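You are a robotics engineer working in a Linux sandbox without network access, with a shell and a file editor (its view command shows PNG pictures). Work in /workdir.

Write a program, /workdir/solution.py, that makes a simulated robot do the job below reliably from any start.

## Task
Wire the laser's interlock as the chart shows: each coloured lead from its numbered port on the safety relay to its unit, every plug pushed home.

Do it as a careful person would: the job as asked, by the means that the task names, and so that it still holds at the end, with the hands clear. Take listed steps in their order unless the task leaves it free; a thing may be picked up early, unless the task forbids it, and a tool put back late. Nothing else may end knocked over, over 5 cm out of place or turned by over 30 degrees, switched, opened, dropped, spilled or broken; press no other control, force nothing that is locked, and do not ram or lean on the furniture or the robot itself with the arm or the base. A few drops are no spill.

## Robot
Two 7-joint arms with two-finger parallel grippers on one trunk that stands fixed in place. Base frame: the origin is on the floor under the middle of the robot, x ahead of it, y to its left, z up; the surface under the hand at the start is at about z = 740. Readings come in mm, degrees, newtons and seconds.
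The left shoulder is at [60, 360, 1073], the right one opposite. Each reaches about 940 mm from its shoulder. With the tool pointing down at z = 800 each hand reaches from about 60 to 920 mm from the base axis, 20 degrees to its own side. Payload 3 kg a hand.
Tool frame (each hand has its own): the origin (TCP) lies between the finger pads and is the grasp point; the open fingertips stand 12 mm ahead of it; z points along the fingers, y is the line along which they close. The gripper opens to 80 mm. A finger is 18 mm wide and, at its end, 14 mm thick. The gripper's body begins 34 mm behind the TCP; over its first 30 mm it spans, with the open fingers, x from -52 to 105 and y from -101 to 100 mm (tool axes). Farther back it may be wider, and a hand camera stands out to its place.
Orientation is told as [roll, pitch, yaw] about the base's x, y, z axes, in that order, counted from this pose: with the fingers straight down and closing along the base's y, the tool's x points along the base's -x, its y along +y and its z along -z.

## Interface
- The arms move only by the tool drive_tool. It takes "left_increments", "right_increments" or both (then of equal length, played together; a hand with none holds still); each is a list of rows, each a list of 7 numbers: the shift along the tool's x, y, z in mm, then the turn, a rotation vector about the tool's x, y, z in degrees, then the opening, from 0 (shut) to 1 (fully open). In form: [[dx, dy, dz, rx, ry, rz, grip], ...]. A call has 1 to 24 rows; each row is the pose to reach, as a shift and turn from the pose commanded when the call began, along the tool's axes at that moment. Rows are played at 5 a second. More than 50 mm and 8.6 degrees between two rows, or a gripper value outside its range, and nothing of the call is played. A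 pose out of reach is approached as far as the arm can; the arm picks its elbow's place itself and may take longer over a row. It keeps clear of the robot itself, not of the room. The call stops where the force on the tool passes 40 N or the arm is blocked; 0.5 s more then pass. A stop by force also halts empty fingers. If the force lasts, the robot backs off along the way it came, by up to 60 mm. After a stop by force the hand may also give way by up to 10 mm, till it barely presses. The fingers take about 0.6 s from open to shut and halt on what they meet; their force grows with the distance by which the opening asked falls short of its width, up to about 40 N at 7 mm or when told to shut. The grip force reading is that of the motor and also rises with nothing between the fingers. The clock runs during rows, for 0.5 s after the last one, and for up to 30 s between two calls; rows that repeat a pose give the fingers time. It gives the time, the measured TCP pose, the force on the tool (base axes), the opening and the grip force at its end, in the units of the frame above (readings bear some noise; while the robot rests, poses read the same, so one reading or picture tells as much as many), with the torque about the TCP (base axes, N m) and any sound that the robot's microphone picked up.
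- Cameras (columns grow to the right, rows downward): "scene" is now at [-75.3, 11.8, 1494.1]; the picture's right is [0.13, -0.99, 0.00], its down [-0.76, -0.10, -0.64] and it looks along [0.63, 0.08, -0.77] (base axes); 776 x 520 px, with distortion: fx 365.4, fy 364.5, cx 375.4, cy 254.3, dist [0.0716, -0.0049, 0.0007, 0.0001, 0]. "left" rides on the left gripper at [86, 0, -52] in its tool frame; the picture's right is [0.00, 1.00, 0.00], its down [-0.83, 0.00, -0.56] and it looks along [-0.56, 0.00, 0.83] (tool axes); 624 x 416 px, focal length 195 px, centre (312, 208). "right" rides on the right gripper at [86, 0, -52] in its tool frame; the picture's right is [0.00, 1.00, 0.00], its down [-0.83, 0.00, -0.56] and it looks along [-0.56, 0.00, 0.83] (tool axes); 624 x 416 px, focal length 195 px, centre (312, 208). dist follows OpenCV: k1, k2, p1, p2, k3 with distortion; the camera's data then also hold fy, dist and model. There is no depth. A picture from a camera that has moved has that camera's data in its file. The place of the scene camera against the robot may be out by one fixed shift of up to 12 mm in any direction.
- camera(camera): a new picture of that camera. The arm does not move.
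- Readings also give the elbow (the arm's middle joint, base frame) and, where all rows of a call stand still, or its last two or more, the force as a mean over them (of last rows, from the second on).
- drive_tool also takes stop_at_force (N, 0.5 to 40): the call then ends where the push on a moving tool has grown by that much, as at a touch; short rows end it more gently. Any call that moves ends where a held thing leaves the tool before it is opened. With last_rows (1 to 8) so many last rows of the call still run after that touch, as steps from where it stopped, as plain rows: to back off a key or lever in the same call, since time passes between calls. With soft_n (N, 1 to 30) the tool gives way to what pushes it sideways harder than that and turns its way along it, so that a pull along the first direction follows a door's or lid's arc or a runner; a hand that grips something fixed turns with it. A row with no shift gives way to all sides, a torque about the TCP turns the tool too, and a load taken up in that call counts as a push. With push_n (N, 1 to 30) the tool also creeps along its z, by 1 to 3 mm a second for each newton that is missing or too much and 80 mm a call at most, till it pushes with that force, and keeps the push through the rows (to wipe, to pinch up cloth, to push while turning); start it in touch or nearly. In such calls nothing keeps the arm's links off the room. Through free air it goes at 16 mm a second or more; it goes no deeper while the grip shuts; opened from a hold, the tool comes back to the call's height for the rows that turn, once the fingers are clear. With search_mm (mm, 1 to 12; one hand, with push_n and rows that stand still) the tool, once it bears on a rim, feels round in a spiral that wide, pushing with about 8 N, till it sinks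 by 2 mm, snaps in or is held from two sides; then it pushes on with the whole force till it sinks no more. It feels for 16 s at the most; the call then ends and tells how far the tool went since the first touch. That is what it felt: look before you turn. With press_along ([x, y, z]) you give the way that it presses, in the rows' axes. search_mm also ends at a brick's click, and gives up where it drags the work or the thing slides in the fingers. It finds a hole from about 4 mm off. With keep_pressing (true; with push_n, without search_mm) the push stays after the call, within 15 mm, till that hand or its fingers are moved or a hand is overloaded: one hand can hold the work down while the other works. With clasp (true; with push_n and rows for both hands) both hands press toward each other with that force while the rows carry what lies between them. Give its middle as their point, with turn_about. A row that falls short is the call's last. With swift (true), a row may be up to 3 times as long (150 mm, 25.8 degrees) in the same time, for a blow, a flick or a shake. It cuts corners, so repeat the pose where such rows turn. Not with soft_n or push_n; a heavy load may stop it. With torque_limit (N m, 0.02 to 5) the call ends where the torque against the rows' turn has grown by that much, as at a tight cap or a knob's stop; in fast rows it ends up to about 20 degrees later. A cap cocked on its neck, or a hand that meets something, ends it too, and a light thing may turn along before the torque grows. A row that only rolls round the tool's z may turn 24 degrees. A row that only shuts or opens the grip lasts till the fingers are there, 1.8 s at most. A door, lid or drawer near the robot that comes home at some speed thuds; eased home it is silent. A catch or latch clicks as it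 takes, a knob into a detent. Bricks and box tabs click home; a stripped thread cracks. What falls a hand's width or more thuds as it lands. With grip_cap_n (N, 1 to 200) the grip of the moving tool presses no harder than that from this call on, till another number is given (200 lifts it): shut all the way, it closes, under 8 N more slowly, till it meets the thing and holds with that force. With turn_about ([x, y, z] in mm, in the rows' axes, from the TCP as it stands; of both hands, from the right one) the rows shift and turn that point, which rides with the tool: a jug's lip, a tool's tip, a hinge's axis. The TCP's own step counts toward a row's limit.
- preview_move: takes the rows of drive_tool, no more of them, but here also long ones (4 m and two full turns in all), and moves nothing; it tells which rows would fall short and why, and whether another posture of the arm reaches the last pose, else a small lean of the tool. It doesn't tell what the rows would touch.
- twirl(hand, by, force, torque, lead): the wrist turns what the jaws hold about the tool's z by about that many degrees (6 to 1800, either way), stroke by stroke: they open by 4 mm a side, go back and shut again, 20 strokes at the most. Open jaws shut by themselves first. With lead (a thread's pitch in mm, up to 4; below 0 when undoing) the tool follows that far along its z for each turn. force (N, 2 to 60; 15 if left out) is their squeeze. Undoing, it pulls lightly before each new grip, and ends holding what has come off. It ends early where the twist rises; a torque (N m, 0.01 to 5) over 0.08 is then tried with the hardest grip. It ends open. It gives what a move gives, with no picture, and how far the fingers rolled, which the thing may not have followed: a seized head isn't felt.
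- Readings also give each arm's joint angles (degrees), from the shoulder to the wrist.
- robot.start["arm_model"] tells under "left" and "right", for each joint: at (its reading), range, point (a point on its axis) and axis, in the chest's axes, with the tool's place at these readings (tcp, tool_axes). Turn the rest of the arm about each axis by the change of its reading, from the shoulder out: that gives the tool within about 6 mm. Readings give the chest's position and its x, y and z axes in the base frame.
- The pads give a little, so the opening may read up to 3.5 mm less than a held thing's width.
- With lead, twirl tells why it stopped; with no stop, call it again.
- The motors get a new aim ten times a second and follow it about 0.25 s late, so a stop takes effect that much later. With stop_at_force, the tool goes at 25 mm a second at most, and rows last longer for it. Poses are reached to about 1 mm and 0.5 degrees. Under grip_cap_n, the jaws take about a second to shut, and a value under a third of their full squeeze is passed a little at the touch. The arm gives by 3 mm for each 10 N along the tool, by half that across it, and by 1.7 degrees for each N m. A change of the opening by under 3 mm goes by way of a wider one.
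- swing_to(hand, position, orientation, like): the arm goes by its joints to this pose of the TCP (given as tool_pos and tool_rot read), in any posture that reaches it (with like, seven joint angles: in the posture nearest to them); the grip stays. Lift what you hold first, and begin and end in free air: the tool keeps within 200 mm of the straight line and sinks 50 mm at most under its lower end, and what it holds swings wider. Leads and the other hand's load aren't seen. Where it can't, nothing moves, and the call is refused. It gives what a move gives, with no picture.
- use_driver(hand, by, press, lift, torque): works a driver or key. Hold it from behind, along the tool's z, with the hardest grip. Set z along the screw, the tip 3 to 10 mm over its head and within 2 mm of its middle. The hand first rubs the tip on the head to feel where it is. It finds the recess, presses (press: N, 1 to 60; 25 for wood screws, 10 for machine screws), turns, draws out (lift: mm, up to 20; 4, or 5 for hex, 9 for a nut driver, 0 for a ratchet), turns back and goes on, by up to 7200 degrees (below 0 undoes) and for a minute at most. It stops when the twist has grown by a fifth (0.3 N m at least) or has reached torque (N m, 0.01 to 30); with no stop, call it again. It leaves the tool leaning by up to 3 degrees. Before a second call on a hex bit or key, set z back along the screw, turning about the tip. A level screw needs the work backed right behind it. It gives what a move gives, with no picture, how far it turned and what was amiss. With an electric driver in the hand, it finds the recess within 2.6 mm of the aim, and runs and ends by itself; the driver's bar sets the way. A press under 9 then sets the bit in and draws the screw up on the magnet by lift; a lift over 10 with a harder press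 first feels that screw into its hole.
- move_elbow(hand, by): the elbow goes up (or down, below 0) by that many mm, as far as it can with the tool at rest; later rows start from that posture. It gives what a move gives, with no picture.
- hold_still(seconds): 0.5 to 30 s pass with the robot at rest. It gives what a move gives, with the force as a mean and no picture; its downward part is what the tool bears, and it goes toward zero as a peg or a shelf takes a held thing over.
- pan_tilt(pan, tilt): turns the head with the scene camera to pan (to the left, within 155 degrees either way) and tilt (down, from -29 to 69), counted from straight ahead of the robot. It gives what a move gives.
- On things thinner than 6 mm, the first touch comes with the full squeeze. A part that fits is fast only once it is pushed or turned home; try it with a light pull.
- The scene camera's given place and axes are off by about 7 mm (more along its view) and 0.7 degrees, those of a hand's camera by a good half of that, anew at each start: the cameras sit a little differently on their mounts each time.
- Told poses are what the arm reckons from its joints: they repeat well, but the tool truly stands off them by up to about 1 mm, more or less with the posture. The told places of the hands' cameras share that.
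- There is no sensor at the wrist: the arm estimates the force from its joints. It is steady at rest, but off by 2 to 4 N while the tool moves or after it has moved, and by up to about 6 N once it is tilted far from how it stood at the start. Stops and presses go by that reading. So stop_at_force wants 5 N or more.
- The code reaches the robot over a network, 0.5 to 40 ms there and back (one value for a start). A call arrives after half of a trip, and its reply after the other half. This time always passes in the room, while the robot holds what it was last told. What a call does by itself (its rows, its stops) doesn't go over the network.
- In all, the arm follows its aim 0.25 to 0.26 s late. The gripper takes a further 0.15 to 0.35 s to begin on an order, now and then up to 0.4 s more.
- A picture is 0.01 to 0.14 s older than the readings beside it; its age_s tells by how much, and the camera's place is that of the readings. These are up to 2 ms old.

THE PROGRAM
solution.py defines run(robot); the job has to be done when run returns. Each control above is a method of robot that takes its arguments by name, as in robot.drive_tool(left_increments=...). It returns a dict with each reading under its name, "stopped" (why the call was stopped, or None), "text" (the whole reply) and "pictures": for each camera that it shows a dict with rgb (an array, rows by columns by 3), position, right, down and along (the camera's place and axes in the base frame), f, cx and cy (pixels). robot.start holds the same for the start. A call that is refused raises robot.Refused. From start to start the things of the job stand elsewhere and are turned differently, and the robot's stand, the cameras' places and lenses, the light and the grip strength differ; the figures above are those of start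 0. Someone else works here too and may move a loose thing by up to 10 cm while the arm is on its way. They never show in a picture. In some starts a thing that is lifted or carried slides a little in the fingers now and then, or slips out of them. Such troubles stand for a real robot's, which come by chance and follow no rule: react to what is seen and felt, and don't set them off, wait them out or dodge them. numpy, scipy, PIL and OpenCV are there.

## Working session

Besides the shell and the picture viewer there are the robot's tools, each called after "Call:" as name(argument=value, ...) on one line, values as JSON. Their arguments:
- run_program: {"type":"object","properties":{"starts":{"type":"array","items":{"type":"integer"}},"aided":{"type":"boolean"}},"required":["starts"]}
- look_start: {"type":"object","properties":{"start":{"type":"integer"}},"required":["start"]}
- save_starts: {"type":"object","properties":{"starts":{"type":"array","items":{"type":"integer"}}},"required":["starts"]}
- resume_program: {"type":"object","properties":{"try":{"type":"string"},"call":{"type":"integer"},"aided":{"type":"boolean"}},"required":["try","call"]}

Start 0 reads:
time_s: 0.0
left_tool_pos: [495.1, 333.6, 1101.5]
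left_tool_rot: [0.0, 0.0, 0.0]
left_contact_force: [0.0, 0.0, 0.0]
left_wrist_torque: [0.0, 0.0, 0.0]
left_finger_gap: 80.0
left_grasp_force: 0.1
left_joint angles: [1.7, -20.7, 1.6, 136.0, 0.6, 64.8, 3.0]
left_elbow: [25.2, 359.0, 1398.1]
right_tool_pos: [406.9, -56.0, 1075.3]
right_tool_rot: [0.0, 0.0, 0.0]
right_contact_force: [0.0, 0.0, 0.0]
right_wrist_torque: [0.0, 0.0, 0.0]
right_finger_gap: 80.0
right_grasp_force: 0.2
right_joint angles: [31.5, -15.1, 9.2, 134.4, 2.7, 60.5, 39.1]
right_elbow: [49.9, -351.1, 1399.0]
chest position: [0.1, -0.3, 1072.9]
chest axes: [[1.0, 0.0, 0.0], [0.0, 1.0, 0.0], [0.0, 0.0, 1.0]]
head pan, tilt: [7.6, 50.4]
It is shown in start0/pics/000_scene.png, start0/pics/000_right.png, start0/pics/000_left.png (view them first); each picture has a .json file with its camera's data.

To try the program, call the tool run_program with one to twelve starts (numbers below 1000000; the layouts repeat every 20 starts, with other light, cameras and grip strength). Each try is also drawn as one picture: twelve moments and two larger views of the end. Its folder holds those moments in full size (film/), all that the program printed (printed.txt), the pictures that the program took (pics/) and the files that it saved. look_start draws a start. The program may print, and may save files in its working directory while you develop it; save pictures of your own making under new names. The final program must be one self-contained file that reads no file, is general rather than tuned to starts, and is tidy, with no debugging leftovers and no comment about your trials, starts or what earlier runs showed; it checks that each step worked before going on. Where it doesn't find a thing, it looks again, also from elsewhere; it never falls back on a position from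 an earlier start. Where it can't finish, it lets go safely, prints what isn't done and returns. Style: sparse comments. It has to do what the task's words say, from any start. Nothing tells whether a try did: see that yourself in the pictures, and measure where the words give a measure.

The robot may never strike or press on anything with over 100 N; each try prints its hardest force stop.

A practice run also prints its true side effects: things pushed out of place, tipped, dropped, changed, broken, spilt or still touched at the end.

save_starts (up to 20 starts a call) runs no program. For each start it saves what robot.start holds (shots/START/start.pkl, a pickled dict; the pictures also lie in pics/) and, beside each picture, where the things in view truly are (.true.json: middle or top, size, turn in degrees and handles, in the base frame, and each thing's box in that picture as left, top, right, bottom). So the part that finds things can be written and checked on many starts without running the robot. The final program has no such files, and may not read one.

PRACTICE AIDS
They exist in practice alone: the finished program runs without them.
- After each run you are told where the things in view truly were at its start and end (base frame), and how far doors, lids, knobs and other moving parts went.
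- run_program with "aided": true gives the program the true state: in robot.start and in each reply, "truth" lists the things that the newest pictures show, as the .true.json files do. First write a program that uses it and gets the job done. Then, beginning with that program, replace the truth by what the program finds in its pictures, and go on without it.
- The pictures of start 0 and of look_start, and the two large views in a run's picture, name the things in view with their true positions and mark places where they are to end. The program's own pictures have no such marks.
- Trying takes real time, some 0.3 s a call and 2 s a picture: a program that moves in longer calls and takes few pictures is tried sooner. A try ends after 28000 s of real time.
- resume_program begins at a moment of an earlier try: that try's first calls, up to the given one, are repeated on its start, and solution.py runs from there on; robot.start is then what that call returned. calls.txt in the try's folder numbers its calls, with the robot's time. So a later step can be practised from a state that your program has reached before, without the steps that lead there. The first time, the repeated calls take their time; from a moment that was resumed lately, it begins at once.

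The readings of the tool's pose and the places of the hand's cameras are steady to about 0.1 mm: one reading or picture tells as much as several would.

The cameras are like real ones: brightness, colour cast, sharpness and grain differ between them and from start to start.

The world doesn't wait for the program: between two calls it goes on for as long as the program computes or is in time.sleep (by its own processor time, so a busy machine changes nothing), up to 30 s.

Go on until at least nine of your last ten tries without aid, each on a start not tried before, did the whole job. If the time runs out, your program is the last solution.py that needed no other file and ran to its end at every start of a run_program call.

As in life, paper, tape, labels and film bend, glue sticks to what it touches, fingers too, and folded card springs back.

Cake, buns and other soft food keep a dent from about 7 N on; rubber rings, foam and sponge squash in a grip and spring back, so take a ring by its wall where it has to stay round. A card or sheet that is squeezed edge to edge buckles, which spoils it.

```bash
cd /workdir; ls -laR . | head -50; cat start0/pics/*.json; nproc; python3 -c "import cv2, scipy, numpy; print(cv2.__version__, scipy.__version__, numpy.__version__)"
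```

```text
.:
total 16
drwxr-xr-x  4 agent agent 4096 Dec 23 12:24 .
drwxr-xr-x 22 root  root  4096 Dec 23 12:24 ..
drwxr-xr-x  2 agent agent 4096 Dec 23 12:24 pics
drwxr-xr-x  3 agent agent 4096 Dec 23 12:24 start0

./pics:
total 8
drwxr-xr-x 2 agent agent 4096 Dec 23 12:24 .
drwxr-xr-x 4 agent agent 4096 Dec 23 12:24 ..

./start0:
total 12
drwxr-xr-x 3 agent agent 4096 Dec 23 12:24 .
drwxr-xr-x 4 agent agent 4096 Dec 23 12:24 ..
drwxr-xr-x 2 agent agent 4096 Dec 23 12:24 pics

./start0/pics:
total 1248
drwxr-xr-x 2 agent agent   4096 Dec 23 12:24 .
drwxr-xr-x 3 agent agent   4096 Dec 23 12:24 ..
-rw-r--r-- 1 agent agent    195 Jan  1  1970 000_left.json
-rw-r--r-- 1 agent agent 367453 Jan  1  1970 000_left.png
-rw-r--r-- 1 agent agent    195 Jan  1  1970 000_right.json
-rw-r--r-- 1 agent agent 382351 Jan  1  1970 000_right.png
-rw-r--r-- 1 agent agent    272 Jan  1  1970 000_scene.json
-rw-r--r-- 1 agent agent 501075 Jan  1  1970 000_scene.png
{"position": [410.1, 333.2, 1153.4], "right": [-0.0008, 1.0, -0.0009], "down": [0.8265, 0.0012, 0.5628], "along": [0.5628, -0.0003, -0.8265], "f": 194.8, "cx": 312.0, "cy": 208.0, "age_s": 0.056}{"position": [321.1, -55.9, 1126.9], "right": [-0.0003, 1.0, -0.0007], "down": [0.8264, 0.0007, 0.5632], "along": [0.5632, -0.0003, -0.8264], "f": 194.8, "cx": 312.0, "cy": 208.0, "age_s": 0.042}{"position": [-75.3, 11.8, 1494.1], "right": [0.1317, -0.9913, 0.0], "down": [-0.7638, -0.1015, -0.6374], "along": [0.6318, 0.084, -0.7705], "f": 365.4, "cx": 375.4, "cy": 254.3, "fy": 364.5, "dist": [0.0716, -0.0049, 0.0007, 0.0001, 0], "model": "radial", "age_s": 0.028}2
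4.12.0 1.16.1 2.3.5
```

View /workdir/start0/pics/000_scene.png

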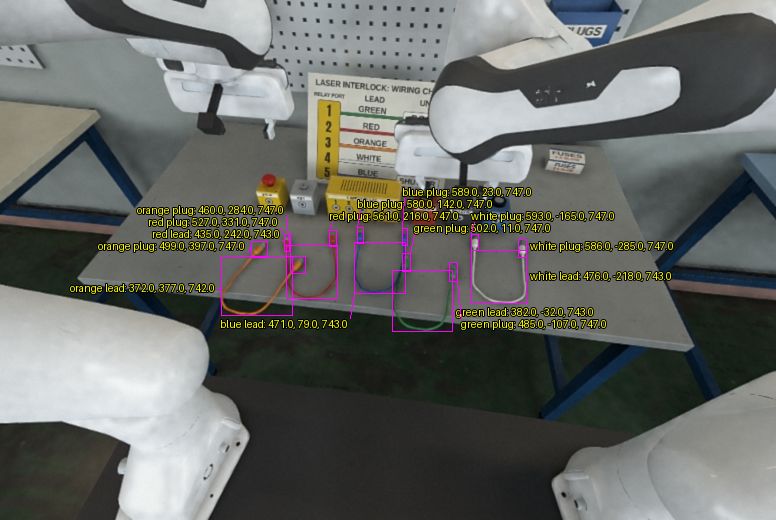

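View /workdir/start0/pics/000_right.png

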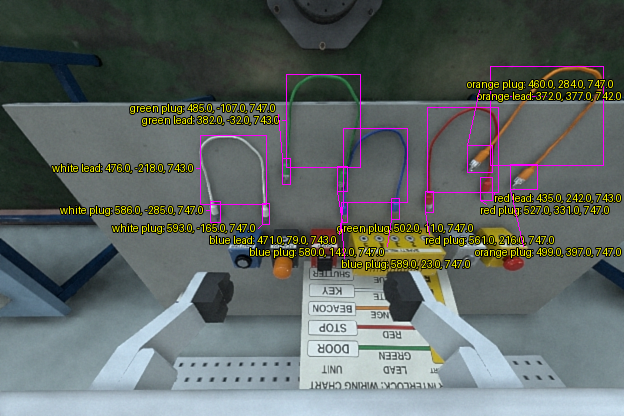

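View /workdir/start0/pics/000_left.png

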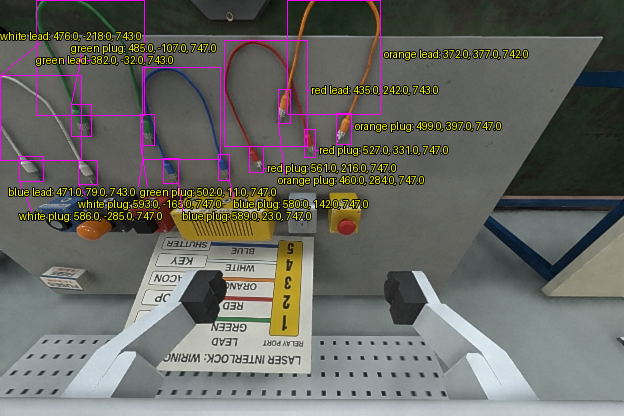

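Call:
save_starts(starts=[0,1,2,3,4,5,6,7,8,9,10,11,12,13,14,15,16,17,18,19])

```text
shots/0: start.pkl, pics/000_scene.true.json, pics/000_right.true.json, pics/000_left.true.json
shots/1: start.pkl, pics/000_scene.true.json, pics/000_right.true.json, pics/000_left.true.json
shots/2: start.pkl, pics/000_scene.true.json, pics/000_right.true.json, pics/000_left.true.json
shots/3: start.pkl, pics/000_scene.true.json, pics/000_right.true.json, pics/000_left.true.json
shots/4: start.pkl, pics/000_scene.true.json, pics/000_right.true.json, pics/000_left.true.json
shots/5: start.pkl, pics/000_scene.true.json, pics/000_right.true.json, pics/000_left.true.json
shots/6: start.pkl, pics/000_scene.true.json, pics/000_right.true.json, pics/000_left.true.json
shots/7: start.pkl, pics/000_scene.true.json, pics/000_right.true.json, pics/000_left.true.json
shots/8: start.pkl, pics/000_scene.true.json, pics/000_right.true.json, pics/000_left.true.json
shots/9: start.pkl, pics/000_scene.true.json, pics/000_right.true.json, pics/000_left.true.json
shots/10: start.pkl, pics/000_scene.true.json, pics/000_right.true.json, pics/000_left.true.json
shots/11: start.pkl, pics/000_scene.true.json, pics/000_right.true.json, pics/000_left.true.json
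shots/12: start.pkl, pics/000_scene.true.json, pics/000_right.true.json, pics/000_left.true.json
shots/13: start.pkl, pics/000_scene.true.json, pics/000_right.true.json, pics/000_left.true.json
shots/14: start.pkl, pics/000_scene.true.json, pics/000_right.true.json, pics/000_left.true.json
shots/15: start.pkl, pics/000_scene.true.json, pics/000_right.true.json, pics/000_left.true.json
shots/16: start.pkl, pics/000_scene.true.json, pics/000_right.true.json, pics/000_left.true.json
shots/17: start.pkl, pics/000_scene.true.json, pics/000_right.true.json, pics/000_left.true.json
shots/18: start.pkl, pics/000_scene.true.json, pics/000_right.true.json, pics/000_left.true.json
shots/19: start.pkl, pics/000_scene.true.json, pics/000_right.true.json, pics/000_left.true.json
```

```bash
cd /workdir; ls -R shots/0; cat shots/0/pics/000_scene.true.json; echo; cat shots/0/pics/000_right.true.json; python3 -c "
import pickle
d=pickle.load(open('shots/0/start.pkl','rb'))
for k,v in d.items():
    if k=='pictures':
        for c,p in v.items(): print(c,{a:(b.shape if a=='rgb' else b) for a,b in p.items()})
    else: print(k,repr(v))
"; pip list 2>/dev/null; fc-list | head -30
```

```text
shots/0:
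pics
start.pkl

shots/0/pics:
000_left.json
000_left.png
000_left.true.json
000_right.json
000_right.png
000_right.true.json
000_scene.json
000_scene.png
000_scene.true.json
{"time_s": 0.0, "things": [{"name": "green lead", "centre": [382.0, -32.0, 743.0], "corners": [[331.0, -73.0, 741.0], [459.0, -104.0, 747.0], [476.0, 15.0, 747.0], [356.0, 25.0, 742.0]], "top_z": 747.0, "box": [392, 270, 452, 331]}, {"name": "green plug", "centre": [502.0, 11.0, 747.0], "size": [15.0, 14.0, 57.0], "yaw": -98.0, "tilt": 90, "foot_top_z": [740.0, 754.0], "box": [402, 253, 410, 271]}, {"name": "green plug", "centre": [485.0, -107.0, 747.0], "size": [15.0, 14.0, 57.0], "yaw": -98.0, "tilt": 90, "foot_top_z": [740.0, 754.0], "box": [449, 262, 457, 281]}, {"name": "red lead", "centre": [435.0, 242.0, 743.0], "corners": [[377.0, 270.0, 742.0], [395.0, 197.0, 742.0], [535.0, 209.0, 747.0], [502.0, 324.0, 747.0]], "top_z": 747.0, "box": [286, 245, 337, 298]}, {"name": "red plug", "centre": [527.0, 331.0, 747.0], "size": [15.0, 14.0, 57.0], "yaw": -74.0, "tilt": 90, "foot_top_z": [740.0, 754.0], "box": [284, 234, 290, 251]}, {"name": "red plug", "centre": [561.0, 216.0, 747.0], "size": [15.0, 14.0, 57.0], "yaw": -74.0, "tilt": 90, "foot_top_z": [740.0, 754.0], "box": [329, 230, 336, 246]}, {"name": "orange lead", "centre": [372.0, 377.0, 742.0], "corners": [[315.0, 346.0, 739.0], [435.0, 293.0, 748.0], [474.0, 406.0, 747.0], [340.0, 435.0, 741.0]], "top_z": 748.0, "box": [221, 256, 292, 315]}, {"name": "orange plug", "centre": [499.0, 397.0, 747.0], "size": [15.0, 14.0, 57.0], "yaw": -109.0, "tilt": 90, "foot_top_z": [740.0, 754.0], "box": [251, 241, 267, 257]}, {"name": "orange plug", "centre": [460.0, 284.0, 747.0], "size": [15.0, 14.0, 57.0], "yaw": -109.0, "tilt": 89, "foot_top_z": [740.0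, 755.0], "box": [290, 256, 305, 273]}, {"name": "white lead", "centre": [476.0, -218.0, 743.0], "corners": [[429.0, -263.0, 742.0], [559.0, -283.0, 747.0], [566.0, -163.0, 747.0], [429.0, -178.0, 742.0]], "top_z": 747.0, "box": [471, 250, 526, 303]}, {"name": "white plug", "centre": [593.0, -165.0, 747.0], "size": [15.0, 14.0, 57.0], "yaw": -93.0, "tilt": 90, "foot_top_z": [740.0, 754.0], "box": [471, 234, 478, 250]}, {"name": "white plug", "centre": [586.0, -285.0, 747.0], "size": [15.0, 14.0, 57.0], "yaw": -93.0, "tilt": 90, "foot_top_z": [740.0, 754.0], "box": [518, 239, 526, 257]}, {"name": "blue lead", "centre": [471.0, 79.0, 743.0], "corners": [[411.0, 113.0, 742.0], [424.0, 40.0, 742.0], [562.0, 21.0, 747.0], [553.0, 140.0, 747.0]], "top_z": 747.0, "box": [354, 242, 405, 293]}, {"name": "blue plug", "centre": [580.0, 142.0, 747.0], "size": [15.0, 14.0, 57.0], "yaw": -86.0, "tilt": 90, "foot_top_z": [740.0, 754.0], "box": [357, 227, 363, 243]}, {"name": "blue plug", "centre": [589.0, 23.0, 747.0], "size": [15.0, 14.0, 57.0], "yaw": -86.0, "tilt": 90, "foot_top_z": [740.0, 754.0], "box": [402, 228, 407, 245]}]}
{"time_s": 0.0, "things": [{"name": "green lead", "centre": [382.0, -32.0, 743.0], "corners": [[331.0, -73.0, 741.0], [459.0, -104.0, 747.0], [476.0, 15.0, 747.0], [356.0, 25.0, 742.0]], "top_z": 747.0, "box": [286, 74, 360, 167]}, {"name": "green plug", "centre": [502.0, 11.0, 747.0], "size": [15.0, 14.0, 57.0], "yaw": -98.0, "tilt": 90, "foot_top_z": [740.0, 754.0], "box": [337, 166, 347, 191]}, {"name": "green plug", "centre": [485.0, -107.0, 747.0], "size": [15.0, 14.0, 57.0], "yaw": -98.0, "tilt": 90, "foot_top_z": [740.0, 754.0], "box": [282, 158, 290, 184]}, {"name": "red lead", "centre": [435.0, 242.0, 743.0], "corners": [[377.0, 270.0, 742.0], [395.0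, 197.0, 742.0], [535.0, 209.0, 747.0], [502.0, 324.0, 747.0]], "top_z": 747.0, "box": [427, 107, 498, 192]}, {"name": "red plug", "centre": [527.0, 331.0, 747.0], "size": [15.0, 14.0, 57.0], "yaw": -74.0, "tilt": 90, "foot_top_z": [740.0, 754.0], "box": [480, 177, 492, 200]}, {"name": "red plug", "centre": [561.0, 216.0, 747.0], "size": [15.0, 14.0, 57.0], "yaw": -74.0, "tilt": 90, "foot_top_z": [740.0, 754.0], "box": [425, 191, 433, 212]}, {"name": "orange lead", "centre": [372.0, 377.0, 742.0], "corners": [[315.0, 346.0, 739.0], [435.0, 293.0, 748.0], [474.0, 406.0, 747.0], [340.0, 435.0, 741.0]], "top_z": 748.0, "box": [490, 66, 603, 165]}, {"name": "orange plug", "centre": [499.0, 397.0, 747.0], "size": [15.0, 14.0, 57.0], "yaw": -109.0, "tilt": 90, "foot_top_z": [740.0, 754.0], "box": [510, 164, 537, 189]}, {"name": "orange plug", "centre": [460.0, 284.0, 747.0], "size": [15.0, 14.0, 57.0], "yaw": -109.0, "tilt": 89, "foot_top_z": [740.0, 755.0], "box": [467, 145, 492, 172]}, {"name": "white lead", "centre": [476.0, -218.0, 743.0], "corners": [[429.0, -263.0, 742.0], [559.0, -283.0, 747.0], [566.0, -163.0, 747.0], [429.0, -178.0, 742.0]], "top_z": 747.0, "box": [200, 135, 266, 204]}, {"name": "white plug", "centre": [593.0, -165.0, 747.0], "size": [15.0, 14.0, 57.0], "yaw": -93.0, "tilt": 90, "foot_top_z": [740.0, 754.0], "box": [262, 203, 269, 224]}, {"name": "white plug", "centre": [586.0, -285.0, 747.0], "size": [15.0, 14.0, 57.0], "yaw": -93.0, "tilt": 90, "foot_top_z": [740.0, 754.0], "box": [210, 201, 220, 222]}, {"name": "blue lead", "centre": [471.0, 79.0, 743.0], "corners": [[411.0, 113.0, 742.0], [424.0, 40.0, 742.0], [562.0, 21.0, 747.0], [553.0, 140.0, 747.0]], "top_z": 747.0, "box": [343, 128, 407, 202]}, {"name": "blue plug", "centre": [580.0, 142.0,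 747.0], "size": [15.0, 14.0, 57.0], "yaw": -86.0, "tilt": 90, "foot_top_z": [740.0, 754.0], "box": [391, 198, 399, 219]}, {"name": "blue plug", "centre": [589.0, 23.0, 747.0], "size": [15.0, 14.0, 57.0], "yaw": -86.0, "tilt": 90, "foot_top_z": [740.0, 754.0], "box": [341, 202, 347, 222]}]}stopped None
text 'time_s: 0.0\nleft_tool_pos: [495.1, 333.6, 1101.5]\nleft_tool_rot: [0.0, 0.0, 0.0]\nleft_contact_force: [0.0, 0.0, 0.0]\nleft_wrist_torque: [0.0, 0.0, 0.0]\nleft_finger_gap: 80.0\nleft_grasp_force: 0.1\nleft_joint angles: [1.7, -20.7, 1.6, 136.0, 0.6, 64.8, 3.0]\nleft_elbow: [25.2, 359.0, 1398.1]\nright_tool_pos: [406.9, -56.0, 1075.3]\nright_tool_rot: [0.0, 0.0, 0.0]\nright_contact_force: [0.0, 0.0, 0.0]\nright_wrist_torque: [0.0, 0.0, 0.0]\nright_finger_gap: 80.0\nright_grasp_force: 0.2\nright_joint angles: [31.5, -15.1, 9.2, 134.4, 2.7, 60.5, 39.1]\nright_elbow: [49.9, -351.1, 1399.0]\nchest position: [0.1, -0.3, 1072.9]\nchest axes: [[1.0, 0.0, 0.0], [0.0, 1.0, 0.0], [0.0, 0.0, 1.0]]\nhead pan, tilt: [7.6, 50.4]'
time_s 0.0
left_tool_pos [495.1, 333.6, 1101.5]
left_tool_rot [0.0, 0.0, 0.0]
left_contact_force [0.0, 0.0, 0.0]
left_wrist_torque [0.0, 0.0, 0.0]
left_finger_gap 80.0
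left_grasp_force 0.1
left_joint angles [1.7, -20.7, 1.6, 136.0, 0.6, 64.8, 3.0]
left_elbow [25.2, 359.0, 1398.1]
right_tool_pos [406.9, -56.0, 1075.3]
right_tool_rot [0.0, 0.0, 0.0]
right_contact_force [0.0, 0.0, 0.0]
right_wrist_torque [0.0, 0.0, 0.0]
right_finger_gap 80.0
right_grasp_force 0.2
right_joint angles [31.5, -15.1, 9.2, 134.4, 2.7, 60.5, 39.1]
right_elbow [49.9, -351.1, 1399.0]
chest position [0.1, -0.3, 1072.9]
chest axes [[1.0, 0.0, 0.0], [0.0, 1.0, 0.0], [0.0, 0.0, 1.0]]
head pan, tilt [7.6, 50.4]
scene {'position': array([ -75.3,   11.8, 1494.1]), 'right': array([ 0.1317, -0.9913,  0.    ]), 'down': array([-0.7638, -0.1015, -0.6374]), 'along': array([ 0.6318,  0.084 , -0.7705]), 'f': 365.4, 'cx': 375.4, 'cy': 254.3, 'fy': 364.5, 'dist': array([ 0.0716, -0.0049,  0.0007,  0.0001,  0.    ]), 'model': 'radial', 'age_s': 0.028, 'rgb': (520, 776, 3)}
right {'position': array([ 321.1,  -55.9, 1126.9]), 'right': array([-3.e-04,  1.e+00, -7.e-04]), 'down': array([8.264e-01, 7.000e-04, 5.632e-01]), 'along': array([ 5.632e-01, -3.000e-04, -8.264e-01]), 'f': 194.8, 'cx': 312.0, 'cy': 208.0, 'age_s': 0.042, 'rgb': (416, 624, 3)}
left {'position': array([ 410.1,  333.2, 1153.4]), 'right': array([-8.e-04,  1.e+00, -9.e-04]), 'down': array([0.8265, 0.0012, 0.5628]), 'along': array([ 5.628e-01, -3.000e-04, -8.265e-01]), 'f': 194.8, 'cx': 312.0, 'cy': 208.0, 'age_s': 0.056, 'rgb': (416, 624, 3)}
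arm_model {'left': {'at': [1.7, -20.74, 1.63, 135.97, 0.64, 64.75, 2.96], 'range': [[-164.0, 164.0], [-99.0, 99.0], [-164.0, 164.0], [6.0, 174.0], [-164.0, 164.0], [-33.0, 179.0], [-209.0, 119.0]], 'point': [[60.0, 360.0, 0.0], [60.0, 360.0, 0.0], [-51.9, 363.3, 295.5], [25.2, 358.7, 324.7], [407.1, 338.1, 235.6], [407.1, 338.1, 235.6], [495.0, 333.5, 128.6]], 'axis': [[0.0, 0.0, -1.0], [0.0297, 0.9996, 0.0], [0.354, -0.0105, -0.9352], [0.0562, 0.9984, 0.01], [-0.9033, 0.0466, 0.4264], [0.0515, 0.9987, 0.0], [-0.0002, 0.0, 1.0]], 'slides': [False, False, False, False, False, False, False], 'tcp': [495.0, 333.5, 28.6], 'tool_axes': [[-1.0, -0.0001, -0.0001], [-0.0001, 1.0, 0.0], [0.0002, 0.0, -1.0]]}, 'right': {'at': [31.54, -15.13, 9.16, 134.43, 2.74, 60.52, 39.06], 'range': [[-164.0, 164.0], [-99.0, 99.0], [-164.0, 164.0], [6.0, 174.0], [-164.0, 164.0], [-33.0, 179.0], [-209.0, 119.0]], 'point': [[60.0, -360.0, 0.0], [60.0, -360.0, 0.0], [-10.3, -403.1, 305.1], [49.9, -350.8, 326.3], [338.5, -111.6, 209.2], [338.5, -111.6, 209.2], [406.9, -56.1, 102.3]], 'axis': [[0.0, 0.0, 1.0], [-0.5231, 0.8523, 0.0], [-0.2224, -0.1365, 0.9654], [-0.6475, 0.761, -0.0416], [0.6762, 0.5485, -0.4918], [-0.6299, 0.7767, 0.0001], [0.0002, 0.0003, -1.0]], 'slides': [False, False, False, False, False, False, False], 'tcp': [406.9, -56.1, 2.3], 'tool_axes': [[-1.0, 0.0004, -0.0002], [0.0004, 1.0, 0.0003], [0.0002, 0.0003, -1.0]]}}bash: fc-list: command not found
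```

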